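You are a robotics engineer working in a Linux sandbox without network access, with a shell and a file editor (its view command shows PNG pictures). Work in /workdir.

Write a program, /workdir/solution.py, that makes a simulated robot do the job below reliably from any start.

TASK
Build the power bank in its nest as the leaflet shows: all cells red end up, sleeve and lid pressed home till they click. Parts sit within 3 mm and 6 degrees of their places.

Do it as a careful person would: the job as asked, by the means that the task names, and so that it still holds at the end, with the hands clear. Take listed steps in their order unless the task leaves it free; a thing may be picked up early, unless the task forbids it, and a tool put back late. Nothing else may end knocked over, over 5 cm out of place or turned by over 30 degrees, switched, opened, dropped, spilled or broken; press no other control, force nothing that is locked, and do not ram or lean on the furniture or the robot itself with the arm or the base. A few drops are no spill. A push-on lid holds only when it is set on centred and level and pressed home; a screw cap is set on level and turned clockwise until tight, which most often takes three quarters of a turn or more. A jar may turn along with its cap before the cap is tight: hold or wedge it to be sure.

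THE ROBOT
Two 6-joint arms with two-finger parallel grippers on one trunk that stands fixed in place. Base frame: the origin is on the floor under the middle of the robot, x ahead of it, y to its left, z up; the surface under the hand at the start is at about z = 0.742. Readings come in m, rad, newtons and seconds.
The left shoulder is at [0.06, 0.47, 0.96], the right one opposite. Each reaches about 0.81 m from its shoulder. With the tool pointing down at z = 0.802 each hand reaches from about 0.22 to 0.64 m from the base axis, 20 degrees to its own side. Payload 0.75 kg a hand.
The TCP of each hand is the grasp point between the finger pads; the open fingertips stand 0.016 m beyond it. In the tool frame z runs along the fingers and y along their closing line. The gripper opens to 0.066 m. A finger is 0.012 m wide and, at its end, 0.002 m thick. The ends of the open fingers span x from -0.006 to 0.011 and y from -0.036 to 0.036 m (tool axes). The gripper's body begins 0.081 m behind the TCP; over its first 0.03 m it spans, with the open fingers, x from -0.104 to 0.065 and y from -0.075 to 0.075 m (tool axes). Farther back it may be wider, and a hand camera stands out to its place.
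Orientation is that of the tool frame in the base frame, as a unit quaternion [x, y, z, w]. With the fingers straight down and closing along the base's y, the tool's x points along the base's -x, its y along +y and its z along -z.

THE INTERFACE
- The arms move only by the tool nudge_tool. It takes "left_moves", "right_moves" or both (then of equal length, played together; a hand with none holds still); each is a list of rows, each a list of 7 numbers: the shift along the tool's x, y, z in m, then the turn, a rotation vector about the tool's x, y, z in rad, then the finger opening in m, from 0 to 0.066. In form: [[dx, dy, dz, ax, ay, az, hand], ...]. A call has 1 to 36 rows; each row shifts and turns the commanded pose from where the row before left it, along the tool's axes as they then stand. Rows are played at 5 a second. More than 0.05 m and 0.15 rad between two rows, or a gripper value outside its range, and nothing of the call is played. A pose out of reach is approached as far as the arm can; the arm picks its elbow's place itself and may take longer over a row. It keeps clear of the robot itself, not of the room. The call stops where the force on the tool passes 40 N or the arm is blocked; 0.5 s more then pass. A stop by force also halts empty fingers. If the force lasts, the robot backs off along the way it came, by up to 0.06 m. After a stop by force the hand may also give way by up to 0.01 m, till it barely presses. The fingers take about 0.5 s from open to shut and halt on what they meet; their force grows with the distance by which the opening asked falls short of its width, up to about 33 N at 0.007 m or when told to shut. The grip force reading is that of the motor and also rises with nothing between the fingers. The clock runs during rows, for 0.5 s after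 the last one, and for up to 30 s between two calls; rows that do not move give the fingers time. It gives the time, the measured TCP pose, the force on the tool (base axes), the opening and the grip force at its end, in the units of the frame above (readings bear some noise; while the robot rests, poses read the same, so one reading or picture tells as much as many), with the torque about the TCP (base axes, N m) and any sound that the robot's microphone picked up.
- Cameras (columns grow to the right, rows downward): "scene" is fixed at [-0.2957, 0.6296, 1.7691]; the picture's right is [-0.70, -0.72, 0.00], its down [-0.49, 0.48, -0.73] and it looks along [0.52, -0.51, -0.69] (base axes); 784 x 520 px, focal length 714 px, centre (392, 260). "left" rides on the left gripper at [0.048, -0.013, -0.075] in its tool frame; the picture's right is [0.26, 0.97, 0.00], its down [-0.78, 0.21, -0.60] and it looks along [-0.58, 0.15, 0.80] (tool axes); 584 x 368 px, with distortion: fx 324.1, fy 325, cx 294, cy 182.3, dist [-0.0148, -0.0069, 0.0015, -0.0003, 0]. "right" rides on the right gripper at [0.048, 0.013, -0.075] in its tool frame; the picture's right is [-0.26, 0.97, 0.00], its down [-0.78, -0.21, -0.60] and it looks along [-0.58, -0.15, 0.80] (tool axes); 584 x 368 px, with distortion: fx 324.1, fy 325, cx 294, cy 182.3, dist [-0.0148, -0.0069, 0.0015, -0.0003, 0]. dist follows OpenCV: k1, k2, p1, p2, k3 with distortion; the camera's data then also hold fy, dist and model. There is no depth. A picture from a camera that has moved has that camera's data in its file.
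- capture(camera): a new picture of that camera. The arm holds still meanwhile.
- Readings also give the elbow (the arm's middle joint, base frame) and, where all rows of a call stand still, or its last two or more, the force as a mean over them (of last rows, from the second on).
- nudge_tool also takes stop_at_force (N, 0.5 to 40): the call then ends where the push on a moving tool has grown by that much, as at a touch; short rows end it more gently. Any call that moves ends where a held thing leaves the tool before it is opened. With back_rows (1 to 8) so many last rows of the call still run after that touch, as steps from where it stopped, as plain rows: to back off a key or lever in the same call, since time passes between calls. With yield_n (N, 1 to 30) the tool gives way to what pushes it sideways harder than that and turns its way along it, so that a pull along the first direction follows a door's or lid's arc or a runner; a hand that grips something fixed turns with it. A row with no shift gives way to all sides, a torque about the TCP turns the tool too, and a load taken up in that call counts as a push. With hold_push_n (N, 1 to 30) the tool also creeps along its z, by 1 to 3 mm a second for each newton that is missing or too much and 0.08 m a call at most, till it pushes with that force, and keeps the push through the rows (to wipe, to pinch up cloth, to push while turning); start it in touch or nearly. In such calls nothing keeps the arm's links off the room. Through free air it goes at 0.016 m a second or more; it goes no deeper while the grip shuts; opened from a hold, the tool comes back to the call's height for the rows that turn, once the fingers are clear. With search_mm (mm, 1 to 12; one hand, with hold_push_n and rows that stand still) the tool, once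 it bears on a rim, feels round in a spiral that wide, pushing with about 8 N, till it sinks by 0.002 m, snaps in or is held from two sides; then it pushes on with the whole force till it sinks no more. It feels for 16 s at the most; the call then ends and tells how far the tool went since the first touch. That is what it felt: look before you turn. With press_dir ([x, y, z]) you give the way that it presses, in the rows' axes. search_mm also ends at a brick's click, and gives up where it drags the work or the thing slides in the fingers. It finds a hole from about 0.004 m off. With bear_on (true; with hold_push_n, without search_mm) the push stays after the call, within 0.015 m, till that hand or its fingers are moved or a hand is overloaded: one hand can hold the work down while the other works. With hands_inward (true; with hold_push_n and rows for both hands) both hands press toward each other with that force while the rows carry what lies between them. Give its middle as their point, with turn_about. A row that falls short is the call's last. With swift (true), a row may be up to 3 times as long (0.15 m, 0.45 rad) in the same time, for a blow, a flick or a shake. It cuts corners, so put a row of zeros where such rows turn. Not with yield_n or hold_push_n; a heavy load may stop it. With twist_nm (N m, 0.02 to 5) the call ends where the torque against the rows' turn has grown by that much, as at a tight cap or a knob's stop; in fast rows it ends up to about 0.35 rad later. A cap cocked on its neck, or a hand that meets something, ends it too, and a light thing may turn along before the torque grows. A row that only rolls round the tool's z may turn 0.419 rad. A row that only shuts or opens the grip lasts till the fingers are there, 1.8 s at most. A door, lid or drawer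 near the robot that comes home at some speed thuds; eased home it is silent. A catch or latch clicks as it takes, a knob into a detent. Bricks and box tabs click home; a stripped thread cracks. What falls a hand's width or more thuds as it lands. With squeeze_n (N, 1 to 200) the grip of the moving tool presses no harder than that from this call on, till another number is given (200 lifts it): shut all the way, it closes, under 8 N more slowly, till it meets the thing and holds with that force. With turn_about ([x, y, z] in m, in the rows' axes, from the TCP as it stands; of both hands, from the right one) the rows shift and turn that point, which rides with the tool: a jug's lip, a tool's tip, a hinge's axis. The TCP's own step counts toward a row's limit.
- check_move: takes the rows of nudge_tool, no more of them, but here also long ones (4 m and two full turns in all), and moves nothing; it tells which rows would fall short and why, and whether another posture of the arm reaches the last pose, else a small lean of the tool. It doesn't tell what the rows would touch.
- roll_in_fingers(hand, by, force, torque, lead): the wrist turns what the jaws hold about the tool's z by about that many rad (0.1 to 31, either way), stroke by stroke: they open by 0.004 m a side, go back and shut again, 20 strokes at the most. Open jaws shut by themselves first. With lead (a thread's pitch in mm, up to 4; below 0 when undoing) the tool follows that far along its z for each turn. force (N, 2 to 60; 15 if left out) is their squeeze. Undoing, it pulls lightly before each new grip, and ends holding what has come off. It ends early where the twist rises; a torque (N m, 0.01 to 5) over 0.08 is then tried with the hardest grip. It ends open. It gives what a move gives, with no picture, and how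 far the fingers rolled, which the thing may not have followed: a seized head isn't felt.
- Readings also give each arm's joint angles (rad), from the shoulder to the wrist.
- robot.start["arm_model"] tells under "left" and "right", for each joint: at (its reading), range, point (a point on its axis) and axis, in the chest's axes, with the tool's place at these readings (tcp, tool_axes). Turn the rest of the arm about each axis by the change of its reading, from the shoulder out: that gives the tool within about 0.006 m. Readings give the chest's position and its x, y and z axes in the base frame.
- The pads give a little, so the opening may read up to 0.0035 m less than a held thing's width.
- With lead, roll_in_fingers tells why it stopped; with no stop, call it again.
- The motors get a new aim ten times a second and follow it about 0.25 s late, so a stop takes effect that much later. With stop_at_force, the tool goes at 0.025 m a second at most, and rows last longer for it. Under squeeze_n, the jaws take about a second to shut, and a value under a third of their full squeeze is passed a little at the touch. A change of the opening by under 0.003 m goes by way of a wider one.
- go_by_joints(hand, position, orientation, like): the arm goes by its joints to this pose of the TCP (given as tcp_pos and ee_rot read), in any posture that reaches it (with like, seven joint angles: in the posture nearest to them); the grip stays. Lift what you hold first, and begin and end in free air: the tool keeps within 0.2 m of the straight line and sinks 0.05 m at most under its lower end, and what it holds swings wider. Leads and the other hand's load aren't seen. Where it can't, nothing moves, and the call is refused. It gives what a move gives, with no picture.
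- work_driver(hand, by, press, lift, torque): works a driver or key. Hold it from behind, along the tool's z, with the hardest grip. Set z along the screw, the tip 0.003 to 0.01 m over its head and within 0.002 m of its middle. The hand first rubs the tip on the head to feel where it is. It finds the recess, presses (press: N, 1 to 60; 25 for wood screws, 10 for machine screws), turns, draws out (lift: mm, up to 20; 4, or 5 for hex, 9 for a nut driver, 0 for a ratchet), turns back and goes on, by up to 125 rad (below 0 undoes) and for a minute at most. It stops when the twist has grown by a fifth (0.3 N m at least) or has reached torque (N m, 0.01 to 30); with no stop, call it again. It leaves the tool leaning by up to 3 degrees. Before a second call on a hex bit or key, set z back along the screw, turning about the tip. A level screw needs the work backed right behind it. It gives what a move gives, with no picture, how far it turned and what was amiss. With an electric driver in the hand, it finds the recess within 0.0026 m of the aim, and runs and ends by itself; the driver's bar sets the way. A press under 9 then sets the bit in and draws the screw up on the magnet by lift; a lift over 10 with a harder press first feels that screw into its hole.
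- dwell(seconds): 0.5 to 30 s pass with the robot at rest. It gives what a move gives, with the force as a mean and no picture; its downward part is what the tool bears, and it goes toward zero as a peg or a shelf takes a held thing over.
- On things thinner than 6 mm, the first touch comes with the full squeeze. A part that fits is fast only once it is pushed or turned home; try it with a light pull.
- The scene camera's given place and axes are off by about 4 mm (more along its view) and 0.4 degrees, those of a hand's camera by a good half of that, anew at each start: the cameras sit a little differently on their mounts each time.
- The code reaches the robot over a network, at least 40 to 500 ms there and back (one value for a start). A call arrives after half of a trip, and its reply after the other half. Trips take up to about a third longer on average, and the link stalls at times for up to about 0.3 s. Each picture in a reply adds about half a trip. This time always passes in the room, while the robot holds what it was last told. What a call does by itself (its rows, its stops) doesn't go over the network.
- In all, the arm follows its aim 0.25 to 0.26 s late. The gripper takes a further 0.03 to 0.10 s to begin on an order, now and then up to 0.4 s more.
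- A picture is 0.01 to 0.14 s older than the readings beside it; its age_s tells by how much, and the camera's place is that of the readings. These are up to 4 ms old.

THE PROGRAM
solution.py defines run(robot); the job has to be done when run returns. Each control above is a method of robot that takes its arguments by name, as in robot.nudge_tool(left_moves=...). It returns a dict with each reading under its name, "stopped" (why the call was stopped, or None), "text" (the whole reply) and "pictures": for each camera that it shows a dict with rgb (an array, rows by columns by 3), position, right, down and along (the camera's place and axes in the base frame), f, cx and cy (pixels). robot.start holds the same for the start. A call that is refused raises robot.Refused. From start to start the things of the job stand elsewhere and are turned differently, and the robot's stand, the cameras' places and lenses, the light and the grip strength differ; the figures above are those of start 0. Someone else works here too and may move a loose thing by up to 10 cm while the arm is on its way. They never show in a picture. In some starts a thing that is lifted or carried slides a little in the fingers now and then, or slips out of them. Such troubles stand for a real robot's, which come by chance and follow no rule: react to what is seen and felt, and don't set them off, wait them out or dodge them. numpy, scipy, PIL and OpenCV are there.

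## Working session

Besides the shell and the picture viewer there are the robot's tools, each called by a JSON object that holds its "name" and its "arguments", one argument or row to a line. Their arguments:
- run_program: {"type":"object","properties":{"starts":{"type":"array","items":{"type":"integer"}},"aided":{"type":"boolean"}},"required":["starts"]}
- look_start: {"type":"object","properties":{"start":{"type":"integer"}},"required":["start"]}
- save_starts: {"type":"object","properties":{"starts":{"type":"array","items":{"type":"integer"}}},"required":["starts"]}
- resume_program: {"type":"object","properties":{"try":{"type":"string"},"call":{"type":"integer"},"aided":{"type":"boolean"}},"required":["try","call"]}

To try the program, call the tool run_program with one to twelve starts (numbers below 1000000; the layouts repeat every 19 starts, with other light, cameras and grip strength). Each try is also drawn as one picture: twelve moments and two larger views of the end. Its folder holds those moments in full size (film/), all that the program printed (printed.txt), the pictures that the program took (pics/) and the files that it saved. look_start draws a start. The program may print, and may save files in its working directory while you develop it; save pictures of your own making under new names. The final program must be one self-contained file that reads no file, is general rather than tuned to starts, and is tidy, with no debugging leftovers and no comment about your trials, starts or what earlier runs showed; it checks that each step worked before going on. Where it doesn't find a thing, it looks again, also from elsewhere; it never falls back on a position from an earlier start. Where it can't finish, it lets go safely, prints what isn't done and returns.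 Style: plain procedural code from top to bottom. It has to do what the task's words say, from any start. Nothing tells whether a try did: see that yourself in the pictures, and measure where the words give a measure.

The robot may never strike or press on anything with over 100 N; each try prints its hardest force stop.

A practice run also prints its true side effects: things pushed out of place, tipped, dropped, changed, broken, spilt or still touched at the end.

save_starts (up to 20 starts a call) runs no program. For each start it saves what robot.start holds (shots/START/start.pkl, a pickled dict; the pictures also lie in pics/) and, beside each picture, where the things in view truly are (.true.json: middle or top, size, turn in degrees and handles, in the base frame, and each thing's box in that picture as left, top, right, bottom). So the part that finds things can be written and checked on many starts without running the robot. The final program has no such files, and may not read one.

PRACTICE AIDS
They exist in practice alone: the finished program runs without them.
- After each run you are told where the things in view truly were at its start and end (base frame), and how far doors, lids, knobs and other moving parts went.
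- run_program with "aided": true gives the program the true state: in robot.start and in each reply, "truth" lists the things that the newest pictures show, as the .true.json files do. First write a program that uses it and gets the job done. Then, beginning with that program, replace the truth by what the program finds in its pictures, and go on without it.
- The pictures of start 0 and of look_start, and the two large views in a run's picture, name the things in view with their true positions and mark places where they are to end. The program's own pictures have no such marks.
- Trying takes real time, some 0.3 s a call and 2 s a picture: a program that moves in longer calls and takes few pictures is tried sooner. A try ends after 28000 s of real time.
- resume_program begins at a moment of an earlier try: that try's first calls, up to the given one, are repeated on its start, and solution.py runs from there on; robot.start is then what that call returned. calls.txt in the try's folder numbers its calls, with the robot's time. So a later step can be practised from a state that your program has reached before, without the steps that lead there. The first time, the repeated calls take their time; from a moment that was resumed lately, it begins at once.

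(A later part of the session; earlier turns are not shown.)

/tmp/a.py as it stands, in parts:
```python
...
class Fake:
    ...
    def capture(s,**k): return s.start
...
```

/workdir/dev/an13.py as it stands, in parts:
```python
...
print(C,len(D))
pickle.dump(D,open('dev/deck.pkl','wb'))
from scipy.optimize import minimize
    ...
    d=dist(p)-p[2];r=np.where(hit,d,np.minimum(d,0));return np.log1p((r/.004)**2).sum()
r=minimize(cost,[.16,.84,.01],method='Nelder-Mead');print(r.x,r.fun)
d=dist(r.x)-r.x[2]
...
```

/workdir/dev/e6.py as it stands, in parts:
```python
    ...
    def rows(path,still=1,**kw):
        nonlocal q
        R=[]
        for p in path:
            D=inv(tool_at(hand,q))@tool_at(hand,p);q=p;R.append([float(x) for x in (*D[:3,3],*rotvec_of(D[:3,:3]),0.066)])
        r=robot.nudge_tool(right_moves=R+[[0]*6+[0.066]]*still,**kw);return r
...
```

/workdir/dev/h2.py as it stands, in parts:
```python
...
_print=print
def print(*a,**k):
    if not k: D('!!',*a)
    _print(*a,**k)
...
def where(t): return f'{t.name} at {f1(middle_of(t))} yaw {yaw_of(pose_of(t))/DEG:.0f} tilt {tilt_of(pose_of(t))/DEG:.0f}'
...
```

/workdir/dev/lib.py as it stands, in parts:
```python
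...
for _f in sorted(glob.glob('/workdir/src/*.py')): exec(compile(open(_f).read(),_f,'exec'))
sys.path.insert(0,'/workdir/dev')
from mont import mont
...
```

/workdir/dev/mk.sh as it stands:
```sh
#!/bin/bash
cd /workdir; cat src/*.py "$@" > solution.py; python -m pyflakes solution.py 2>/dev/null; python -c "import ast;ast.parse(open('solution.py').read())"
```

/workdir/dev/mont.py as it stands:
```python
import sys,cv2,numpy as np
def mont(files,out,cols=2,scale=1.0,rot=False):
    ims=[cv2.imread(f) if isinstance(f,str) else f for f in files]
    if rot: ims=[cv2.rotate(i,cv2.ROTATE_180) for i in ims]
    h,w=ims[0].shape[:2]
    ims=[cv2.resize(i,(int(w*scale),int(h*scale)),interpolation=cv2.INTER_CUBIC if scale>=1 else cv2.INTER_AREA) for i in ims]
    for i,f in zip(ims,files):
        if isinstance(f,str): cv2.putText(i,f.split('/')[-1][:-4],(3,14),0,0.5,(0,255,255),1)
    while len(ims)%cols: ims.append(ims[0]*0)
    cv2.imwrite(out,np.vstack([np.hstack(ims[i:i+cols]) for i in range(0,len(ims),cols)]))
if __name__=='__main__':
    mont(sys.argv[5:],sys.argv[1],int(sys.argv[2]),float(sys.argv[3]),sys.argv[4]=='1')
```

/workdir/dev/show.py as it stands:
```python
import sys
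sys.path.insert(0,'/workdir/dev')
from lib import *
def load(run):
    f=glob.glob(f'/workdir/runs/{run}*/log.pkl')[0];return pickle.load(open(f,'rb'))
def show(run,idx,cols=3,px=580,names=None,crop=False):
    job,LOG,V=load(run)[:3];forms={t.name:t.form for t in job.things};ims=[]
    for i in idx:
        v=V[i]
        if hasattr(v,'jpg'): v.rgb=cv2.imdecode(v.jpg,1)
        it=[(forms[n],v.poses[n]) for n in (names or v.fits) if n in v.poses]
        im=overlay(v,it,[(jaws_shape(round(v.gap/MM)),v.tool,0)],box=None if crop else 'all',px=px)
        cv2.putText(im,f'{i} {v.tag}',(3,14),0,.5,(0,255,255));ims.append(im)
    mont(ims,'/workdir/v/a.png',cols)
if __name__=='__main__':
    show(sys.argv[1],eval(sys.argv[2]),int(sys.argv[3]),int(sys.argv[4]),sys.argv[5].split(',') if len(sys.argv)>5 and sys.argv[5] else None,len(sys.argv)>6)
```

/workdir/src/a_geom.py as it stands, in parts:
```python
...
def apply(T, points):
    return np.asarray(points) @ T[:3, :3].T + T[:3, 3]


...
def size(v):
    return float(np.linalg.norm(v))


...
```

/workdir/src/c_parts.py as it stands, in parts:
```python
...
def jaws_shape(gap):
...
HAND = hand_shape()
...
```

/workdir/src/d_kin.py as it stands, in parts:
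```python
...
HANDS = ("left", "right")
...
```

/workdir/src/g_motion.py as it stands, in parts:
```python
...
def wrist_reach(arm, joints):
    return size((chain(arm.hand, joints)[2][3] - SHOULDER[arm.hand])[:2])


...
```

```bash
cd /workdir; cat > dev/an14.py <<'EOF'
import sys,re,collections;sys.path.insert(0,'/workdir/dev')
from lib import *
D=pickle.load(open('dev/deck.pkl','rb'))
from scipy.optimize import minimize
def edges(form,step=.008):
    pts=[]
    for c in form['solids']:
        for s in ConvexHull(c).simplices:
            for a,b in itertools.combinations(c[s],2): pts+=list(np.linspace(a,b,int(size(a-b)/step)+2))
    pts=np.array(pts);return pts[np.unique(np.floor(pts/.004),axis=0,return_index=True)[1]]
H=edges(HAND);J=edges(jaws_shape(66));cl=np.r_[H,J];print(len(H),len(J))
P=np.array([apply(T,cl) for _,T,_ in D]);hit=np.array([d[2] for d in D]);P[...,1]=np.abs(P[...,1])
def box(P,lo,hi):
    d=np.maximum(lo-P,P-hi);return np.linalg.norm(np.maximum(d,0),axis=-1)+np.minimum(d.max(-1),0)
def dists(p):
    return np.minimum(box(P,np.array([-1,-1,p[2]]),np.array([p[0],p[6],p[1]])),box(P,np.array([-1,.47-p[4],.82]),np.array([p[3],.47+p[4],p[5]])))
def cost(p):
    d=dists(p).min(1)-p[7];r=np.where(hit,d,np.minimum(d,0));return np.log1p((r/.004)**2).sum()
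x=np.array([.175,.835,.81,.16,.09,.88,.6,.01])
r=minimize(cost,x,method='Nelder-Mead',options=dict(initial_simplex=np.r_[[x],x+np.eye(8)*.01],maxfev=350));print(r.x*1e3,r.fun)
dd=dists(r.x);d=dd.min(1)-r.x[7];J_=dd.argmin(1)
print(np.percentile(d[hit]*1e3,[0,5,25,50,75,95,100]),np.percentile(d[~hit]*1e3,[0,2,5,25]))
for k in np.argsort(-np.abs(np.where(hit,d,np.minimum(d,0))))[:30]:
    T=D[k][1];j=J_[k]
    print(D[k][0],hit[k],'%.0f'%(d[k]*1e3),T[:3,3],'pt',cl[j]*1e3,'at',P[k,j]*1e3)
for name,m in (('cam',(cl[J_,0]>30e-3)&(J_<len(H))),('brk',cl[J_,0]<-50e-3),('rail',(np.abs(cl[J_,1])>60e-3)&(J_<len(H))),('fing',J_>=len(H))): print(name,(m&hit).sum(),np.percentile(d[m&hit]*1e3,[5,25,50,75,95]))
EOF
time python dev/an14.py
```

```text
701 409
[177.34 829.89 844.04 154.58  49.99 884.23 646.91   7.76] 32.20262555612439
[-8.48 -0.67 -0.5  -0.13  0.65  2.2  24.78] [-0.65 -0.48 -0.12  3.15]
right True 25 [ 0.21 -0.47  0.87] pt [-37.   22.8 -75. ] at [169.49 536.32 908.1 ]
left True 17 [0.24 0.58 0.77] pt [-119.     26.   -115.86] at [124.21 545.05 885.41]
right True 13 [ 0.2  -0.46  0.91] pt [ -9.7  -46.23 -10.29] at [170.2  416.87 898.15]
right True 11 [ 0.2  -0.51  0.91] pt [-7.6  43.47 -3.71] at [165.06 531.59 893.73]
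right True -8 [ 0.23 -0.38  0.79] pt [-119.     18.57  -94.  ] at [151.73 465.04 883.5 ]
right True -8 [ 0.21 -0.41  0.79] pt [ 67.     3.57 -67.  ] at [153.68 419.97 863.63]
right True 7 [ 0.22 -0.54  0.85] pt [-1.3 35.2 16. ] at [190.13 564.17 837.45]
right True 7 [ 0.19 -0.45  0.91] pt [ -1.3 -35.2  16. ] at [155.33 434.18 898.82]
left True 6 [0.18 0.51 0.9 ] pt [ 3.6 33.  16. ] at [157.69 533.65 874.21]
right True 4 [ 0.21 -0.5   0.87] pt [ -9.7   46.23 -10.29] at [165.78 504.58 886.76]
right True 3 [ 0.21 -0.41  0.86] pt [-13.9   51.74 -23.43] at [162.64 441.59 891.68]
right True 3 [ 0.22 -0.58  0.78] pt [-25. -61. -57.] at [180.71 520.97 840.01]
right True -3 [ 0.22 -0.4   0.82] pt [ 31. -61. -46.] at [159.7  421.19 872.5 ]
left True 3 [0.24 0.45 0.8 ] pt [-96.8  26.  -94. ] at [155.93 494.19 894.47]
right True 2 [ 0.18 -0.05  0.85] pt [ 5.05 33.64  9.4 ] at [165.83  18.42 840.02]
right True 2 [ 0.23 -0.57  0.81] pt [-11.8   48.99 -16.86] at [179.2  554.09 834.13]
right True -2 [ 0.19 -0.36  0.85] pt [ 20. -61. -34.] at [155.2  414.89 885.97]
right True 2 [ 0.24 -0.19  0.82] pt [-16.   54.5 -30. ] at [180.24 205.81 834.4 ]
right True 2 [ 0.23 -0.08  0.82] pt [-18.   -56.33 -36.67] at [178.57  39.16 839.86]
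right True 2 [ 0.19 -0.1   0.84] pt [ 5.05 33.64  9.4 ] at [180.31 129.15 839.4 ]
left True 2 [0.19 0.53 0.89] pt [-3.4  37.96  9.43] at [163.04 502.15 889.46]
right True 2 [ 0.19 -0.01  0.85] pt [ 8.5 35.2 16. ] at [153.75  10.05 834.17]
right True -2 [ 0.23 -0.44  0.78] pt [-119.     -3.71  -94.  ] at [158.01 512.05 888.75]
right True 2 [ 0.21 -0.03  0.84] pt [11.16 40.71  2.86] at [174.25  14.09 839.64]
left True 2 [ 0.21 -0.1   0.81] pt [-13.9   51.74 -23.43] at [174.66 129.6  839.63]
right True 2 [ 0.17 -0.    0.85] pt [ 3.6 33.  16. ] at [152.17  20.03 834.32]
right True 2 [0.22 0.06 0.81] pt [-11.8  -48.99 -16.86] at [180.2   80.03 834.76]
right True 2 [0.2  0.02 0.84] pt [ 5.05 33.64  9.4 ] at [165.31  27.36 839.59]
right True 2 [ 0.18 -0.13  0.85] pt [ -3.4  -37.96   9.43] at [145.82 153.89 839.48]
right True 2 [ 0.23 -0.27  0.81] pt [-13.9   51.74 -23.43] at [174.74 285.23 839.48]
cam 25 [-1.13 -0.6  -0.51 -0.2   0.07]
brk 33 [-1.47 -0.62 -0.56 -0.05  1.75]
rail 24 [-0.66 -0.59 -0.27 -0.    0.34]
fing 227 [-0.65 -0.41  0.02  1.01  2.26]
real	0m33.725s
user	0m32.139s
sys	0m1.710s
```

```bash
cd /workdir; sed -n '86,90p;126,133p;138,144p;153,159p;166,215p' runs/023_start4/dbg.txt | cut -c1-180; python dev/show.py 023_start4 "[33,34,37,41,49,57]" 3 520 green,blue,lid
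```

```text
[97] == green at 466.1 -212.7 755.5 yaw 93 tilt 0 right final True t 209
[100]   look33r: nest 0.94/0.6/0.0 lid 0.84/0.6/0.1 cell 5? 0.67/0.1/0.1
[100] !! Setback: the green is not where it was.
[101]   face 466.1 -212.6 755.5 green right
[102]   look34r: nest 0.87/0.9/0.1 stand 0.99/0.8/0.1 cage 0.69/0.8/0.1 lid 1.00/0.2/0.1 cell 2 0.82/1.0/0.9 cell 3 0.71/0.7/0.9 cell 4? 0.94/0.1/0.1 cell 6 0.79/1.0/0.7
[128] == green at 465.9 -212.4 756.7 yaw 94 tilt 0 right final True t 295
[131]   look48r: lid 0.88/1.0/0.0 green 0.96/1.0/0.8 blue 0.81/1.0/0.0 red 0.75/1.0/0.1 sleeve? 0.56/0.5/0.0
[134]   look49r: lid 0.95/0.7/0.0 green 0.94/1.0/0.4 blue 0.79/1.0/0.0 red 0.68/1.0/0.1 sleeve? 0.59/0.4/0.0
[134]        48.4 -121.6 -48.8 p 18.5
[135]        48.0 -121.0 -48.3 p 17.0
[136]        48.1 -120.7 -48.1 p 15.8
[137]        48.7 -120.0 -48.3 p 15.0
[138] !! Setback: the fingers do not get round the green.
[142]   look51r: lid 0.91/0.9/0.1 green 0.94/1.0/1.1 blue 0.78/1.0/0.4 red 0.71/1.0/0.0 sleeve? 0.53/0.5/0.1
[145]   look52r: nest? 1.00/0.0/0.0 lid 0.95/0.6/0.1 green 0.94/1.0/0.1 blue 0.76/1.0/0.1 red 0.73/1.0/0.0 sleeve 0.67/0.4/0.1
[145]        50.2 -119.8 -49.6 p 19.2
[146]        49.7 -118.9 -48.9 p 17.5
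[147]        49.9 -118.8 -48.7 p 16.3
[148]        50.2 -118.7 -48.7 p 15.3
[149] !! Setback: the fingers do not get round the green.
[157]   look56r: lid 0.89/1.0/0.0 green 0.94/1.0/0.3 blue 0.76/1.0/0.0 red 0.70/1.0/0.0 sleeve 0.61/0.5/0.1
[160]   look57r: lid 0.91/0.8/0.0 green 0.92/1.0/0.1 blue 0.73/1.0/0.1 red 0.73/1.0/0.0 sleeve 0.60/0.5/0.1
[160]        49.5 -122.0 -48.5 p 18.5
[161]        49.3 -121.0 -45.8 p 14.9
[162]        49.3 -120.9 -45.7 p 13.8
[163]        49.3 -120.8 -45.6 p 12.7
[164] !! Setback: the fingers do not get round the green.
[170]   LOSE green at 465.5 -212.7 756.0 yaw 94 tilt 0
[171]   face 460.0 -210.0 747.0 None right
[172]   look61r: nest 0.85/0.8/0.0 stand 0.97/0.9/0.0 cage? 0.54/0.4/0.0 lid 0.84/0.5/0.0 cell 1 0.70/0.9/0.1 cell 4 0.71/0.8/0.1 cell 5 0.81/0.3/0.1 cell 6 0.81/1.0/0.2
[172]   FOUND green at 465.6 -213.2 756.0 yaw 94 tilt 1
[173]   face 465.6 -213.2 756.0 green right
[174]   look62r: nest 0.89/0.9/0.0 stand 1.00/0.3/0.0 lid? 0.99/0.1/0.0 green 0.99/0.2/0.4 cell 5 0.89/0.9/0.0 cell 6 0.85/0.7/0.2
[175]   face 465.9 -213.1 755.7 green right
[176]   look63r: nest 0.80/0.4/0.0 lid 0.94/1.0/0.1 green 0.98/0.9/0.1 sleeve? 0.60/0.2/0.0
[176]   way green  seat  right cost 6.5 final True tilt 16 camup True tip 8.0 -0.0 -0.1 lift 11 to 454.1 2.0 756.0 t 0.1
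[176] == green at 465.9 -213.1 755.7 yaw 94 tilt 0 right final True t 391
[178]   look64r: nest 0.93/0.7/0.0 lid 0.99/0.4/0.0
[178] !! Setback: the green is not where it was.
[179]   face 465.9 -213.1 755.7 green right
[180]   look65r: nest 0.82/0.8/0.0 stand 0.97/0.9/0.0 cage? 0.54/0.9/0.0 lid 0.93/0.5/0.0 cell 2 0.84/1.0/0.0 cell 3 0.80/1.0/0.1 cell 4 0.71/0.8/0.1 cell 5 0.69/0.7/0.1 cell 6 0.7
[181]   face 465.9 -213.1 755.7 green right
[182]   look66r: nest 0.91/0.5/0.0 lid 0.88/0.6/0.0 green 0.96/0.8/0.4 blue 0.72/0.8/0.3 red 0.76/0.8/0.0 sleeve 0.64/0.4/0.4
[182]   way green  seat  right cost 6.4 final True tilt 28 camup False tip 0.0 0.0 0.8 lift 13 to 454.1 2.0 756.0 t 0.2
[182] == green at 466.3 -213.3 755.5 yaw 94 tilt 0 right final True t 408
[184]   look67r: lid 0.92/1.0/0.0 green 0.95/1.0/0.4 blue 0.74/1.0/0.2 red 0.70/1.0/0.0 sleeve 0.66/0.4/0.3
[187]   look68r: lid 0.92/1.0/0.0 green 0.96/1.0/0.1 blue 0.73/1.0/0.0 red 0.73/1.0/0.0 sleeve? 0.53/0.4/0.0
[187]        48.8 -121.4 -48.4 p 19.2
[188]        49.3 -120.4 -46.0 p 15.8
[189]        49.2 -120.4 -45.9 p 14.7
[190]        49.3 -120.4 -45.9 p 13.7
[191] !! Setback: the fingers do not get round the green.
[192]   face 466.0 -213.3 755.6 green right
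[193]   look69r: nest? 0.99/0.1/0.0 lid 0.93/1.0/1.1 green 0.96/1.0/1.1 blue 0.79/1.0/0.7 red 0.71/1.0/0.0 sleeve? 0.55/0.6/0.0
[193]   way green  seat  right cost 6.1 final True tilt 16 camup True tip 0.0 0.0 -0.1 lift 11 to 454.1 1.9 756.0 t 0.1
[193] == green at 465.2 -213.1 756.5 yaw 94 tilt 1 right final True t 424
[195]   look70r: nest? 0.99/0.1/0.0 lid 0.92/1.0/0.0 green 0.97/1.0/0.5 blue 0.79/1.0/0.0 red 0.72/1.0/0.0 sleeve? 0.55/0.6/0.0
[198]   look71r: nest? 1.00/0.0/0.0 lid 0.91/1.0/0.5 green 0.96/1.0/0.6 blue 0.77/1.0/0.3 red 0.74/1.0/0.1 sleeve? 0.55/0.6/0.0
[198]        59.6 -151.7 -88.1 p 61.7
[199]        59.7 -151.8 -88.6 p 61.3
[200]        59.3 -152.1 -88.8 p 60.5
[201] !! Setback: the fingers do not get round the green.
[202]   face 465.3 -212.2 756.8 green right
[203]   look72r: nest 0.93/0.2/0.0 lid 0.92/1.0/0.9 green 0.98/0.2/0.7 sleeve 0.62/1.0/0.3 cell 5 0.92/0.4/0.0
[204]   face 465.9 -212.1 756.6 green right
[205]   look73r: nest 0.92/0.2/0.1 lid 0.91/1.0/0.1 green 0.99/0.2/0.4 sleeve 0.63/1.0/0.1 cell 5 0.98/0.3/0.0
[207]   face 465.9 -212.3 756.2 green right
[208]   look74r: nest 0.90/0.2/0.0 lid 0.92/0.7/0.1 green 0.97/0.7/0.8 blue 0.74/0.8/0.2 red 0.75/0.8/0.1 sleeve 0.72/0.7/0.2 cell 5 0.97/0.2/0.0
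[209]    STOP stopped in row 4 (right hand): the force on the tool passed its limit at 40 N (the readings are from after the stop); the commanded pose is now the measured one | t: 
[209] !! Setback: the right arm was stopped: stopped in row 4 (right hand): the force on the tool passed its limit at 40 N (the readings are from after the stop); the commanded pos
[212]   face 465.8 -212.9 755.7 green right
[213]   look75r: nest? 1.00/0.1/0.0 lid 0.93/0.2/0.1 green 0.96/1.0/0.1 blue 0.94/1.0/0.3 sleeve 0.72/0.2/0.7
[213]   way green  seat  right cost 6.9 final True tilt 16 camup True tip 0.0 0.0 -0.1 lift 11 to 454.1 2.0 756.0 t 0.1
[213] == green at 465.8 -212.9 755.7 yaw 94 tilt 0 right final True t 457
[215]   look76r: nest 0.99/0.2/0.0 green 0.89/1.0/0.6
[218]   look77r: green 0.91/1.0/0.2
[218]        1.2 0.8 -16.1 p 1.3
```

View /workdir/v/a.png

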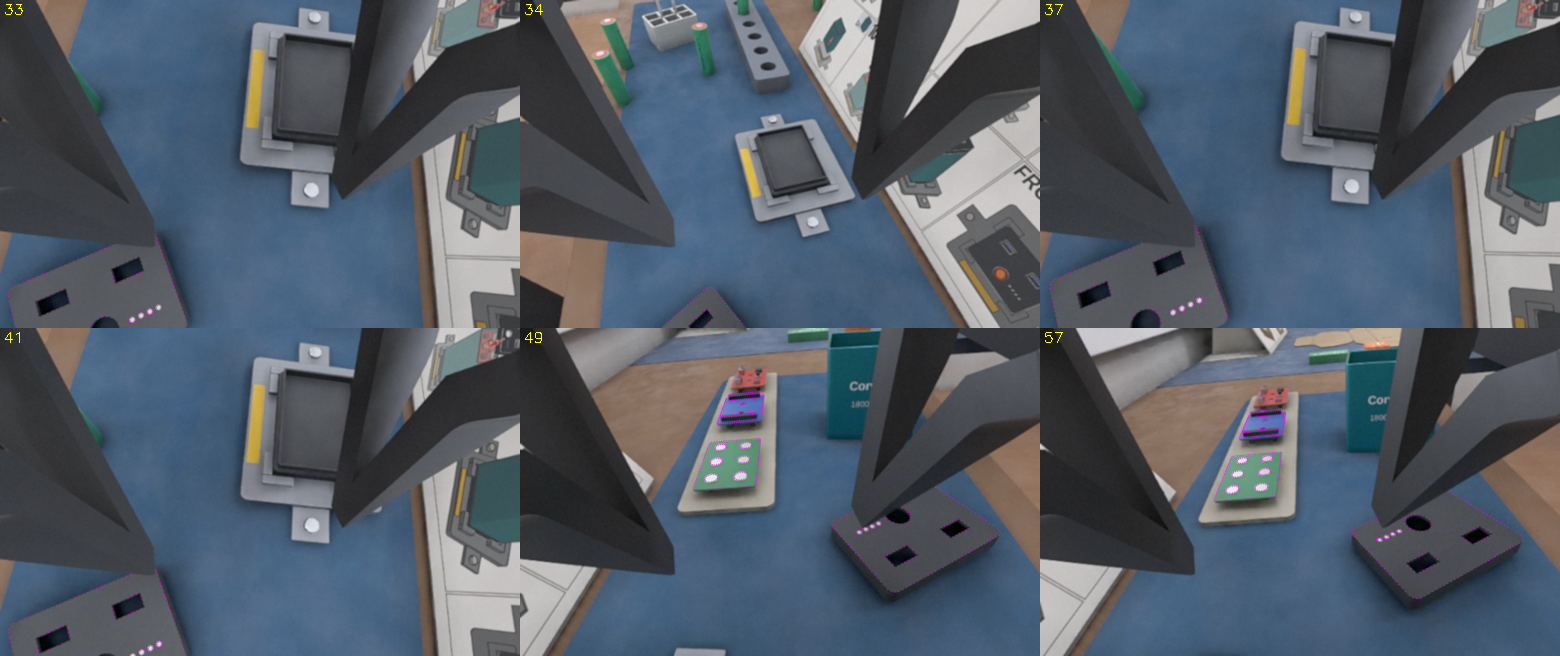

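```bash
cd /workdir; f=runs/023_start2/dbg.txt; n=$(grep -n "green does not sit" $f | cut -d: -f1); sed -n "$((n-32)),$((n+50))p" $f | cut -c1-170; echo ......; n=$(grep -n "cell does not sit" $f | cut -d: -f1); sed -n "$((n-22)),$((n+16))p" $f | cut -c1-170
```

```text
[83]        -1.0 -1.3 -2.0 p -0.4
[87]   look25r: green 0.87/0.9/0.8
[87]   held 0.3 -0.0 -1.5 0.1 -0.7 0.5 gap 0.0445
[87]   way green held seat  right cost 3.9 final True tilt 9 camup True tip -0.0 -0.0 -2.4 lift 13 to 454.4 -53.0 756.0 t 0.1
[89]   look26r: green 0.80/0.9/0.0 nest 0.93/0.2/0.2
[92]   look27r: green 0.82/0.9/0.1 nest 0.85/0.3/0.0 cap? 0.84/0.0/0.0
[92]        -1.0 1.4 -21.6 p -1.7
[93]        -0.6 0.0 -16.3 p -1.8
[94]        0.1 -0.7 -14.4 p -1.1
[95]        0.3 -0.8 -11.8 p -1.2
[97]   look28r: green 0.81/0.9/0.0 nest 0.79/0.4/0.0 cap 0.59/0.2/1.3
[98]   look29r: green 0.81/0.9/0.0 nest 0.80/0.4/0.1 cap 0.49/0.2/0.2
[98]        0.1 0.8 -9.9 p -1.5
[99]        1.2 0.3 -9.4 p -2.1
[100]        1.3 0.3 -9.2 p -2.3
[101]        1.3 0.3 -9.2 p -2.3
[102]        1.2 0.2 -9.0 p -2.5
[103]        0.5 -0.4 -9.2 p -2.3
[104]        0.4 -0.5 -9.1 p -2.3
[105]        0.4 -0.6 -9.1 p -2.3
[106]        0.3 -0.7 -9.1 p -2.3
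[107]        0.3 -0.7 -9.1 p -2.3
[108]   at -0.3 0.8 9.1 -0.1 -0.1 0.2 lift 0.013000000000000001 p -2.3
[112]   look30r: nest 0.89/0.7/0.0 cap? 0.38/0.8/0.0 green 0.94/0.9/11.3
[112]   sits False -6.1 7.7 5.5 -0.1 0.5 6.7
[114]   face 448.3 -44.2 763.2 green left
[115]   look31l: nest 0.91/0.6/0.5 cap 0.52/0.5/0.4 green 0.98/1.0/1.0
[115]   sits False -6.0 8.4 5.2 -0.4 0.4 6.7
[117]   face 448.3 -43.3 763.1 green right
[118]   look32r: nest 0.88/0.4/0.4 cap 0.65/0.3/0.5 green 0.93/1.0/1.6
[118]   sits False -5.6 7.4 6.0 -0.1 1.0 7.0
[119]   face 448.5 -44.7 763.8 green right
[119] !! Setback: the green does not sit in its place.
[120]   face 448.5 -44.7 763.0 green right
[121]   look33r: nest 0.94/0.9/0.0 green 0.97/1.0/1.1
[121]   way green  seat  right cost 7.3 final True tilt 16 camup True tip -8.0 0.0 -0.1 lift 11 to 454.2 -52.1 756.2 t 1.2
[121] == green at 447.6 -44.2 763.0 yaw -84 tilt 0 right final True t 180
[123]   look34r: nest 0.92/0.8/0.1 green 0.97/1.0/0.7 cell 2 0.77/0.3/0.9 button 0.85/0.5/0.5
[126]   look35r: nest 0.87/0.7/0.0 green 0.94/1.0/0.2 cell 2? 0.71/0.1/0.0
[126]        0.5 1.2 -14.2 p -1.2
[127]        2.4 2.5 -7.0 p -3.2
[128]        1.4 1.7 -1.8 p -4.9
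[132]   look36r: green 0.84/0.9/1.3
[132]   held 0.9 -0.1 -0.3 -0.7 -0.2 0.0 gap 0.0445
[132]   way green held seat  right cost 3.9 final True tilt 16 camup True tip -7.2 0.0 -0.7 lift 13 to 454.2 -52.2 756.2 t 0.1
[134]   look37r: green 0.81/0.9/0.2 nest 0.95/0.3/0.0 cap? 0.61/0.1/0.0
[137]   look38r: green 0.84/0.9/0.1 nest 0.86/0.4/0.0 cap? 0.66/0.1/0.0
[137]        -1.2 1.9 -20.9 p -5.3
[138]        0.3 0.3 -16.8 p -4.6
[139]        -0.3 0.2 -14.9 p -3.7
[140]        0.0 -1.0 -12.3 p -3.8
[142]   look39r: green 0.84/0.9/0.1 nest 0.83/0.5/0.0 cap 0.54/0.3/0.4
[143]   look40r: green 0.84/0.9/0.0 nest 0.83/0.5/0.0 cap 0.53/0.3/0.0
[143]        0.7 -0.6 -9.8 p -4.5
[144]        0.6 -0.8 -9.9 p -4.4
[145]   at 0.1 0.3 9.9 -0.2 -0.4 -0.1 lift 0.013000000000000001 p -4.4
[149]   look41r: nest 0.93/0.8/0.1 cap 0.60/0.9/0.4 green 0.97/1.0/1.2
[149]   sits True -0.5 -0.1 -1.1 -1.0 0.4 0.1
[149]   way cage  seat  left cost 4.9 final True tilt 32 camup True tip 0.0 0.0 20.6 lift 0 to 454.2 -52.2 758.2 t 0.1
[149] == cage at 453.9 405.2 782.1 yaw 91 tilt 1 left final True t 209
[152]   look42l: cage 0.94/1.0/0.6 cell 1 0.77/1.0/0.8
[155]   look43l: cage 0.96/1.0/0.1 cell 1 0.80/0.8/0.4
[155]        0.7 -1.4 -73.2 p -0.1
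[156]        2.1 0.0 -67.8 p -1.3
[157]        2.0 0.1 -62.8 p -1.0
[158]        1.9 0.2 -56.5 p -2.2
[159]        2.1 0.1 -50.7 p -1.8
[160]        0.2 0.0 -44.6 p -2.1
[161]        -0.6 -0.5 -39.3 p -1.3
[162]        -1.6 -0.5 -34.7 p -0.6
[163]        -2.7 -0.2 -30.4 p -0.3
[164]        -1.8 -0.2 -26.5 p 0.1
[165]        -0.5 0.0 -22.9 p 0.5
[166]        -0.6 0.4 -19.9 p 1.0
[167]        0.6 0.4 -17.0 p 1.1
[168]        1.0 -0.3 -14.1 p 1.1
[169]        1.5 -0.3 -10.0 p -0.1
[170]        1.6 -0.3 -5.5 p -0.5
[171]        2.7 0.1 -1.5 p -1.7
[175]   look44l: cage 0.95/1.0/0.9
[175]   held 0.9 -0.0 -0.4 0.9 0.0 -0.1 gap 0.0448
[175]   way cage held seat  left cost 4.0 final True tilt 32 camup True tip 0.5 -0.2 19.8 lift 0 to 454.2 -52.3 758.2 t 0.1
[177]   look45l: cage 0.94/1.0/0.1 nest 0.94/0.2/0.1 cap 0.65/0.4/0.6
......
[322]        0.9 -1.3 -35.2 p -7.6
[323]        0.8 -1.2 -35.3 p -7.5
[324]        0.8 -1.2 -35.3 p -7.5
[325]        0.7 -1.2 -35.3 p -7.5
[326]        0.6 -1.0 -35.3 p -7.5
[327]        0.6 -1.0 -35.3 p -7.5
[328]        0.2 -0.7 -35.8 p -7.1
[329]        0.7 -0.6 -33.8 p -6.5
[330]        0.4 -0.4 -30.6 p -7.2
[331]        -0.5 1.3 -24.7 p -5.0
[332]        -1.1 2.2 -19.3 p -3.1
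[333]        0.0 1.3 -13.2 p -4.5
[334]   at -1.0 0.4 7.9 0.6 0.4 -0.7 lift 0.01 p -7.4
[338]   look71l: nest 0.85/0.8/0.0 cage 0.84/0.8/0.3 cell 1 0.86/0.9/6.8
[338]   sits False -5.4 3.2 -2.3 2.3 4.4 -0.0
[340]   face 440.9 -29.6 821.2 cell 1 right
[341]   look72r: nest 0.93/0.2/0.1 cage 0.86/0.5/0.0 cell 1 0.84/0.7/5.8
[341]   sits False 0.3 4.2 -1.6 2.2 0.2 -0.1
[342]   face 444.2 -28.6 822.0 cell 1 right
[343]   look73r: nest 0.88/0.2/0.0 cage 0.86/0.4/0.1 cell 1 0.86/0.5/1.6
[343]   sits False -1.1 3.5 -2.2 1.2 0.5 -0.0
[345]   face 443.0 -28.7 821.5 cell 1 left
[345] !! Setback: the cell does not sit in its place.
[346]   face 443.0 -28.7 789.2 cell 1 left
[347]   look74l: nest 0.91/0.6/0.1 lid 0.93/1.0/0.4 blue 0.74/1.0/0.3 red 0.73/1.0/0.1 sleeve? 0.51/1.0/0.1 cell 1 0.84/0.7/4.6 button 0.72/1.0/0.5
[347]   way cell 1  seat  right cost 5.9 final True tilt 20 camup True tip 0.4 1.3 52.2 lift 10 to 443.8 -31.5 759.2 t 1.3
[347] == cell 1 at 443.7 -31.5 790.2 yaw -91 tilt 2 right final True t 444
[350]   look75r: nest 0.88/0.6/0.1 stand 1.00/0.2/0.7 cell 1 0.89/1.0/0.5 cell 4 0.62/0.2/0.1
[353]   look76r: nest 0.94/0.5/0.0 stand 1.00/0.2/0.1 cell 1 0.92/1.0/1.4
[353]        0.7 1.6 -24.3 p -1.3
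[354]        1.4 3.2 -14.8 p -5.5
[355]        1.4 2.5 -6.9 p -6.0
[356]        0.5 1.0 -3.6 p -5.8
[357]        -0.5 -0.2 -2.5 p -4.4
[358]        -1.6 -0.8 -1.3 p -3.1
[364]   look77r: cell 1 0.91/0.7/1.1
[364]   held -1.3 -0.4 -2.5 0.5 -1.0 -0.5 gap 0.0169
[364]   way cell 1 held seat  right cost 4.4 final True tilt 21 camup True tip 0.9 2.5 50.4 lift 10 to 465.1 -75.7 759.3 t 0.4
[366]   look78r: cell 1 0.88/0.7/0.8 nest 0.85/0.5/0.0 cage? 0.98/0.1/0.0
```

```bash
cd /workdir; f=runs/023_start4/dbg.txt; n=$(grep -n "lid does not click" $f | head -1| cut -d: -f1); sed -n "$((n-50)),\$p" $f | cut -c1-150 | grep -v "^\[[0-9]*\]        .* -[1-3][0-9]\.[0-9] p"
```

```text
[747]        1.0 0.1 -9.2 p -2.3
[748]        -0.1 0.4 -4.4 p -2.0
[749]        -0.3 0.3 -2.7 p -1.0
[750]        -0.6 0.0 -2.5 p 1.2
[751]        -1.0 -1.1 -1.9 p 3.1
[752]    heard snap
[752]        -0.5 -1.6 -1.2 p 3.3
[753]        -0.6 -1.7 -1.2 p 4.0
[754]        -0.6 -1.8 -1.1 p 3.9
[755]   at 0.7 1.9 1.1 2.0 -1.1 0.0 lift 0.0 p 4.0
[760]   look163r: nest 1.00/0.2/0.0 sleeve 0.79/1.0/1.2
[760]   sits True 0.1 -0.4 1.1 -0.3 0.3 -0.2
[760]   way lid  seat  right cost 4.3 final True tilt 24 camup False tip 0.0 0.0 7.5 lift 0 to 454.7 1.9 831.3 t 0.2
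[760] == lid at 346.2 -139.5 748.4 yaw 29 tilt 0 right final True t 1257
[763]   look164r: lid 0.98/0.6/0.3
[766]   look165r: lid 0.85/0.9/0.2
[769]        0.9 0.7 -6.7 p -0.5
[770]        1.4 1.0 -4.2 p 0.3
[774]   look166r: lid 0.72/0.9/0.9
[774]   held 1.5 0.1 -1.5 -0.1 0.8 -0.2 gap 0.0531
[774]   way lid held seat  right cost 3.5 final True tilt 25 camup False tip -1.9 0.2 6.8 lift 0 to 454.7 1.9 831.3 t 0.1
[776]   look167r: lid 0.72/0.9/0.1
[779]   look168r: lid 0.70/0.9/0.0
[782]   look169r: lid 0.74/0.9/0.0
[790]        -0.1 -2.8 -5.4 p -1.8
[791]        0.1 -3.1 -3.8 p -0.1
[792]        -0.2 -3.4 -3.6 p 2.2
[793]        -0.2 -3.6 -3.7 p 4.1
[794]        -0.4 -3.6 -3.7 p 4.0
[795]   at 0.5 3.7 3.6 0.3 0.4 -0.1 lift 0.0 p 3.9
[795]        -0.5 -3.7 -3.6 p 3.9
[796]        -1.3 -4.1 -3.6 p 7.9
[797]        -2.2 -4.8 -3.5 p 11.7
[798]        -1.6 -5.6 -3.1 p 15.3
[799]        -1.7 -6.1 -3.1 p 19.3
[800]        -2.1 -6.8 -3.1 p 23.3
[801]        -2.0 -8.1 -3.2 p 27.4
[802] !! Setback: the lid does not click.
[803]   way lid held seat  right cost 3.5 final True tilt 25 camup False tip -1.9 0.2 6.8 lift 0 to 454.7 1.9 831.3 t 0.1
[803] == lid at 461.4 8.3 864.9 yaw -91 tilt 2 right final True t 1322
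[805]   look170r: lid 0.72/0.9/0.5
[808]   look171r: lid 0.72/0.9/0.0
[814]   look172r: lid 0.75/0.9/0.0
[821]        0.8 -1.5 -5.2 p -2.5
[822]        -0.0 0.7 -3.1 p -1.5
[823]        -0.7 -0.1 -2.0 p -0.1
[824]        -0.8 -0.2 -1.9 p 2.3
[825]        -1.2 -0.4 -1.6 p 3.7
[826]        -1.1 -0.4 -1.6 p 4.0
[827]   at 1.1 0.4 1.6 1.9 -1.6 -0.2 lift 0.0 p 4.0
[827]        -1.1 -0.4 -1.6 p 4.0
[828]        -1.3 -0.7 -1.4 p 7.8
[829]        -1.5 -1.3 -1.4 p 11.7
[830]        -1.5 -1.5 -1.2 p 15.6
[831]        -1.8 -2.1 -1.1 p 19.5
[832]        -2.2 -3.2 -1.3 p 23.7
[833]        -2.4 -3.7 -1.5 p 27.9
[834] !! Setback: the lid does not click.
[835]   way lid held aside  right cost 2.0 final True tilt 27 camup False tip -2.2 0.2 6.5 lift 0 to 350.0 -390.0 742.0 t 0.1
[835] == lid at 458.9 5.4 863.6 yaw -90 tilt 5 right final True t 1360
[837]   look173r: lid 0.70/0.9/1.1
[840]   look174r: lid 0.77/0.9/0.3
[844]        1.3 0.2 -7.9 p 0.5
[845]        2.1 0.5 -5.3 p 0.3
[846]        1.7 -0.5 -2.3 p -0.1
[847]        0.9 -0.9 -0.9 p 1.0
[848]        0.4 -0.7 -0.3 p 2.8
[849]        0.2 -0.7 -0.1 p 3.9
[850]        0.1 -0.7 -0.2 p 4.1
[851]   at 0.2 1.0 0.1 0.5 0.5 0.6 lift 0.0 p 3.9
[856]   look175r: lid 0.99/0.6/3.3
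[856]   way lid  seat  right cost 4.2 final True tilt 20 camup True tip 8.0 0.0 7.2 lift 0 to 454.1 -0.6 831.2 t 0.2
[856] == lid at 351.5 -385.9 748.8 yaw -30 tilt 0 right final True t 1387
[858]   look176r: lid 0.90/1.0/0.5
[861]   look177r: lid 0.88/0.9/0.1
[865]        1.4 0.2 -7.0 p 0.3
[866]        2.6 0.2 -3.4 p 0.2
[867]        1.8 0.1 -1.1 p 0.4
[871]   look178r: lid 0.70/0.8/0.7
[871]   held 0.5 0.2 -1.2 -0.0 -0.3 0.1 gap 0.0535
[871]   way lid held seat  right cost 3.3 final True tilt 20 camup True tip 8.1 -0.2 5.8 lift 0 to 454.0 -0.6 831.2 t 0.2
[873]   look179r: lid 0.67/0.8/0.1
[876]   look180r: lid 0.76/0.8/0.0
[880]   look181r: lid 0.79/0.8/0.0
[885]        0.4 0.2 -9.9 p -6.1
[886]        -2.0 -0.6 -8.3 p -2.4
[887]        -1.4 -0.2 -3.6 p -2.5
[888]        -0.9 -0.3 -1.9 p -1.7
[889]        -1.0 -0.5 -1.6 p 0.5
[890]        -1.2 -0.9 -1.5 p 2.9
[891]        -1.4 -0.9 -1.4 p 3.9
[892]   at 1.7 0.9 1.3 -0.1 0.1 -0.0 lift 0.0 p 3.8
[892]        -1.7 -0.9 -1.3 p 3.8
[893]    heard snap
[898]   look182r: nest? 1.00/0.1/0.0 lid 0.75/0.9/0.6
[898]   sits True 0.3 0.3 0.3 -0.1 0.3 0.1
[899] !! The power bank is built; sleeve and lid have clicked.
[899] !! cap green green green green green green green green green green green green cage c2 c5 c3 c6 c4 c1 blue red button sleeve lid lid lid~ lid | 
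```

```bash
cd /workdir; cat > dev/an15.py <<'EOF'
import sys;sys.path.insert(0,'/workdir/dev')
from show import *
for run in sys.argv[1:]:
  job,LOG,V=load(run);rows=[]
  for (h,a,q,m,p),(h2,a2,q2,m2,p2) in itertools.pairwise(LOG):
    if h==h2 and size(q2-q)<.06 and size(a2-a)<.08 and p2<.002 and -m2[2]>.003: rows.append((h,q2-q,a2-q2,a2-a,wrist_reach(job.arms[h],q2)))
  for h in HANDS:
    R=[r for r in rows if r[0]==h];dq,lead,da=(np.array([r[k] for r in R])*1e3 for k in (1,2,3))
    for j in range(5):
        s=''
        for name,m in (('fwd',dq[:,j]>1),('back',dq[:,j]<-1),('stuck',np.abs(dq[:,j])<.15)):
            if m.sum()>2: s+=f' {name}({m.sum()}) {np.percentile(lead[m,j],[5,25,50,75,95]).round(1)}'
        print(run[-3:],h[0],j,s)
job,LOG,V=load(sys.argv[1])
k=[i for i,l in enumerate(LOG) if abs(l[3][2]+.0353)<.0002 and l[4]<-.007][0]
for (h,a,q,m,p),(h2,a2,q2,m2,p2) in itertools.pairwise(LOG[k-8:k+12]): print(h[0],'miss',(m*1e3).round(1),'da',((a2-a)*1e3).round(1),'dq',((q2-q)*1e3).round(1),'lead',((a2-q2)*1e3).round(1))
EOF
python dev/an15.py 023_start2 023_start4;  python dev/show.py 023_start2 "[29,30,71,72,73,74]" 3 520
```

```text
rt2 l 0  fwd(14) [-5.5 -0.2  0.4  1.5  1.8] back(20) [-6.1 -4.8 -3.5 -2.2  0.2] stuck(20) [-6.3 -3.9 -2.3  0.3  2.4]
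rt2 l 1  fwd(74) [-13.1  -9.5  -6.6  -5.2  -1.8] stuck(6) [-10.6  -5.9  -5.6  -4.1  -3.3]
rt2 l 2  fwd(26) [-18.3  -4.1  -0.8   5.    7.8] back(37) [-28.9 -22.1 -16.7  -8.1  -1. ] stuck(13) [-26.1 -13.9  -4.8  -0.    2.5]
rt2 l 3  fwd(28) [-11.1  -2.9  -0.4   4.3   8.4] back(41) [-14.3  -8.3  -7.6  -2.1   0.8] stuck(14) [-3.5 -3.  -1.   0.6  5.7]
rt2 l 4  fwd(13) [-9.  -4.5  3.3  5.2  7.6] back(63) [-13.4  -9.8  -6.7  -1.2   1.9] stuck(6) [-2.1  2.8  8.   8.5 10.7]
rt2 r 0  fwd(28) [0.7 1.2 2.7 4.1 6.2] back(11) [-3.5 -2.5 -1.6 -0.5  1.6] stuck(48) [-6.5 -3.3 -2.1  2.   3.8]
rt2 r 1  fwd(135) [-8.6 -6.  -3.8 -2.4  1.6] stuck(10) [-8.9 -4.8 -2.   1.   1. ]
rt2 r 2  fwd(60) [-19.5 -10.8  -7.   -2.2   1.6] back(44) [-26.6 -23.2 -17.  -10.4  -1.2] stuck(14) [-26.1 -21.5 -19.8 -11.6  -6.6]
rt2 r 3  fwd(36) [-4.4 -0.2  1.1  2.2  4.6] back(39) [-4.7 -3.  -0.1  1.7  3.6] stuck(38) [-3.6  0.8  2.9  4.3  8.2]
rt2 r 4  fwd(16) [-3.6 -1.6  1.4  4.6  7.6] back(119) [-7.6 -2.7 -0.1  2.6  6.6] stuck(13) [-2.2  2.9  8.7 10.  10.6]
rt4 l 0  fwd(23) [-5.1 -1.  -0.   1.   3.1] back(27) [-6.6 -5.7 -4.3 -3.   0.6] stuck(18) [-6.  -4.6 -3.8 -3.3  2.1]
rt4 l 1  fwd(100) [-6.4 -1.6  0.2  2.   4.4] back(4) [-5.3 -4.  -2.5 -1.4 -1.1]
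rt4 l 2  fwd(54) [-17.7 -10.9  -8.3  -2.1   2.8] back(27) [-28.2 -20.6 -16.4  -8.8  -3.8] stuck(8) [-17.3 -12.6  -8.4  -3.9   0. ]
rt4 l 3  fwd(14) [-6.7 -5.7 -4.2  1.3  2.7] back(41) [-9.9 -6.5 -5.  -3.8 -1.8] stuck(14) [-7.3 -4.7 -3.8 -3.5 -1.6]
rt4 l 4  fwd(10) [-11.9  -5.   -3.7   0.    2.9] back(111) [-9.  -6.5 -3.7 -1.1  1.6]
rt4 r 0  fwd(17) [-1.4  0.2  0.9  1.5  2.3] back(26) [-6.5 -4.7 -3.8 -2.9 -1.1] stuck(29) [-4.7 -3.8 -2.7 -2.5  2.6]
rt4 r 1  fwd(108) [-15.8 -11.8  -7.3  -2.9   2. ] back(6) [-37.8 -32.8 -18.9 -10.2  -9.3] stuck(13) [-30.4 -25.9 -18.  -12.3  -9.3]
rt4 r 2  fwd(72) [-4.5  1.8  8.9 12.9 21.7] back(25) [-18.8 -16.1  -5.4  -1.2   5.4] stuck(11) [-15.   -8.1  -3.1   0.3   2.3]
rt4 r 3  fwd(79) [-1.2  2.1  5.2  9.3 10.3] back(23) [-8.  -4.4  2.5  5.1  8.1] stuck(13) [-1.   3.1  3.7  6.4  9.4]
rt4 r 4  fwd(5) [-10.4  -9.6  -9.5  -0.9   0.4] back(129) [-17.7 -12.2  -8.4  -4.4   0.4] stuck(3) [-6.4 -2.1  3.1  4.4  5.5]
l miss [ 1.2 -0.2 -9.9] da [  0.7  12.8  -0.7   1.7 -11.8  -2.9] dq [  1.8  15.9  -3.    2.7 -11.4  -1.3] lead [  2.   -4.8 -12.8   1.    0.   -1.9]
l miss [-0.1 -0.4 -4.3] da [-0.6  5.8  0.8  0.7 -6.3 -2.3] dq [ 0.   6.8 -0.3 -0.1 -6.5 -3.9] lead [  1.4  -5.8 -11.7   1.8   0.3  -0.4]
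l miss [-0.2 -0.  -1.6] da [ -412.5   410.3 -1009.4  -144.4    41.3  1942.8] dq [ -407.3   408.  -1008.4  -143.5    37.2  1951.1] lead [ -3.9  -3.5 -12.7   1.    4.4  -8.6]
l miss [  0.9  -1.5 -49. ] da [-0.1  9.1 -3.9  0.3 -5.2 -0.8] dq [ -2.3  13.8 -11.8   2.1   0.5  -5.4] lead [-1.7 -8.2 -4.7 -0.9 -1.3 -4.1]
l miss [  0.9   0.2 -44.6] da [ 4.5  3.2  2.3 -1.  -6.   4.1] dq [ 0.3  2.9  1.5 -0.6 -6.1  2.8] lead [ 2.5 -7.8 -3.9 -1.3 -1.2 -2.8]
l miss [  0.6   0.7 -42.6] da [ 1.1  0.9  5.4  0.  -6.4  0.3] dq [  2.1  -5.3  20.   -1.1 -13.2   1.7] lead [  1.5  -1.6 -18.5  -0.1   5.7  -4.2]
l miss [  1.   -1.4 -39.6] da [ -0.    5.8 -11.   -0.3   5.2   0.6] dq [ -1.2   9.6 -11.3   2.2   6.5  -3.8] lead [  2.6  -5.5 -18.2  -2.6   4.4   0.2]
l miss [  0.9  -1.  -37.3] da [ 0.1  4.7 -8.9 -0.3  4.2  0.7] dq [ 0.2  4.4 -2.   0.1  0.4  0. ] lead [  2.6  -5.2 -25.1  -3.    8.2   0.8]
l miss [  0.9  -1.3 -35.2] da [-0.1 -0.   0.   0.   0.  -0.1] dq [ 0.   0.1 -0.5  0.  -0.1  0. ] lead [  2.5  -5.4 -24.5  -3.    8.3   0.7]
l miss [  0.8  -1.2 -35.3] da [-0.1 -0.   0.   0.   0.  -0.1] dq [-0.   0.3 -0.7 -0.   0.7  0. ] lead [  2.4  -5.7 -23.8  -3.    7.6   0.6]
l miss [  0.8  -1.2 -35.3] da [-0.1 -0.   0.   0.   0.  -0.1] dq [ 0.1  0.1 -0.2  0.  -0.1  0.1] lead [  2.2  -5.8 -23.6  -3.    7.7   0.4]
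l miss [  0.7  -1.2 -35.3] da [-0.2 -0.   0.   0.1  0.  -0.2] dq [ 0.3  0.  -0.  -1.  -0.8  0.3] lead [  1.7  -5.9 -23.5  -1.9   8.5  -0.1]
l miss [  0.6  -1.  -35.3] da [-0.1 -0.   0.   0.   0.  -0.2] dq [-0.   0.3 -0.7 -0.   0.7  0. ] lead [  1.5  -6.2 -22.8  -1.9   7.8  -0.3]
l miss [  0.6  -1.  -35.3] da [-0.2  4.1 -7.7 -0.2  3.7  0.3] dq [-0.2  0.4 -1.8  0.9  0.  -0.2] lead [  1.6  -2.6 -28.7  -2.9  11.4   0.2]
l miss [  0.2  -0.7 -35.8] da [-0.3  2.1  4.4  0.4 -6.5 -1.1] dq [-0.4  4.7 -3.1 -0.9  1.6 -0.1] lead [  1.6  -5.2 -21.1  -1.6   3.3  -0.8]
l miss [  0.7  -0.6 -33.8] da [ 0.2  5.3 -1.6  0.1 -3.6 -0.3] dq [-0.3  7.7 -4.1  1.  -1.5 -0.5] lead [  2.1  -7.6 -18.7  -2.5   1.2  -0.6]
l miss [  0.4  -0.4 -30.6] da [  0.1   9.1   9.6   1.  -18.6  -2.3] dq [  0.3  11.3  -1.3  -0.7 -13.4   0.7] lead [ 1.9 -9.8 -7.8 -0.8 -3.9 -3.6]
l miss [ -0.5   1.3 -24.7] da [  0.4   3.   19.3   1.2 -22.1  -2.6] dq [  0.5   6.6   6.2  -0.3 -16.8  -1.3] lead [  1.8 -13.4   5.3   0.8  -9.2  -4.9]
l miss [ -1.1   2.2 -19.3] da [  0.5  -2.9  21.5   1.  -18.5  -2. ] dq [ -0.5  -1.   22.8   1.5 -22.4  -1.5] lead [  2.8 -15.4   4.    0.3  -5.4  -5.3]
```

View /workdir/v/a.png

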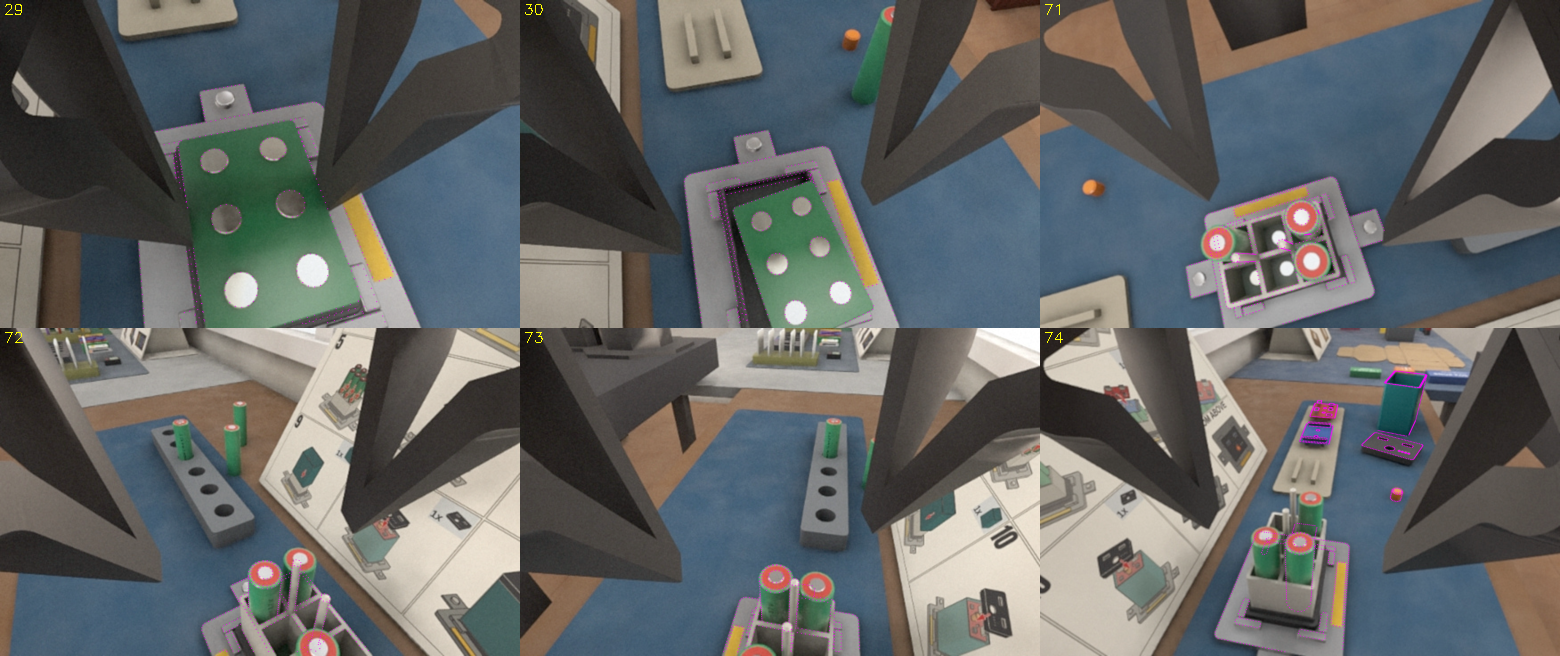

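```bash
cd /workdir; cat > dev/x3.py <<'EOF'
def run(robot):
    robot.capture(camera='right')
    r=robot.nudge_tool(right_moves=[[0,0,0,0,0,0,.0616]]);_print(r['text'])
    robot.capture(camera='right')
    robot.dwell(seconds=1)
    robot.capture(camera='right')
EOF
dev/mk.sh dev/h2.py dev/x3.py; sed -n 105,113p runs/023_start2/calls.txt
```

```text
105 144.4 s nudge_tool
106 145.2 s nudge_tool
107 146.1 s nudge_tool
108 146.9 s nudge_tool
109 148.8 s nudge_tool
110 150.8 s nudge_tool
111 151.6 s nudge_tool
112 151.7 s capture
113 157.1 s nudge_tool
```

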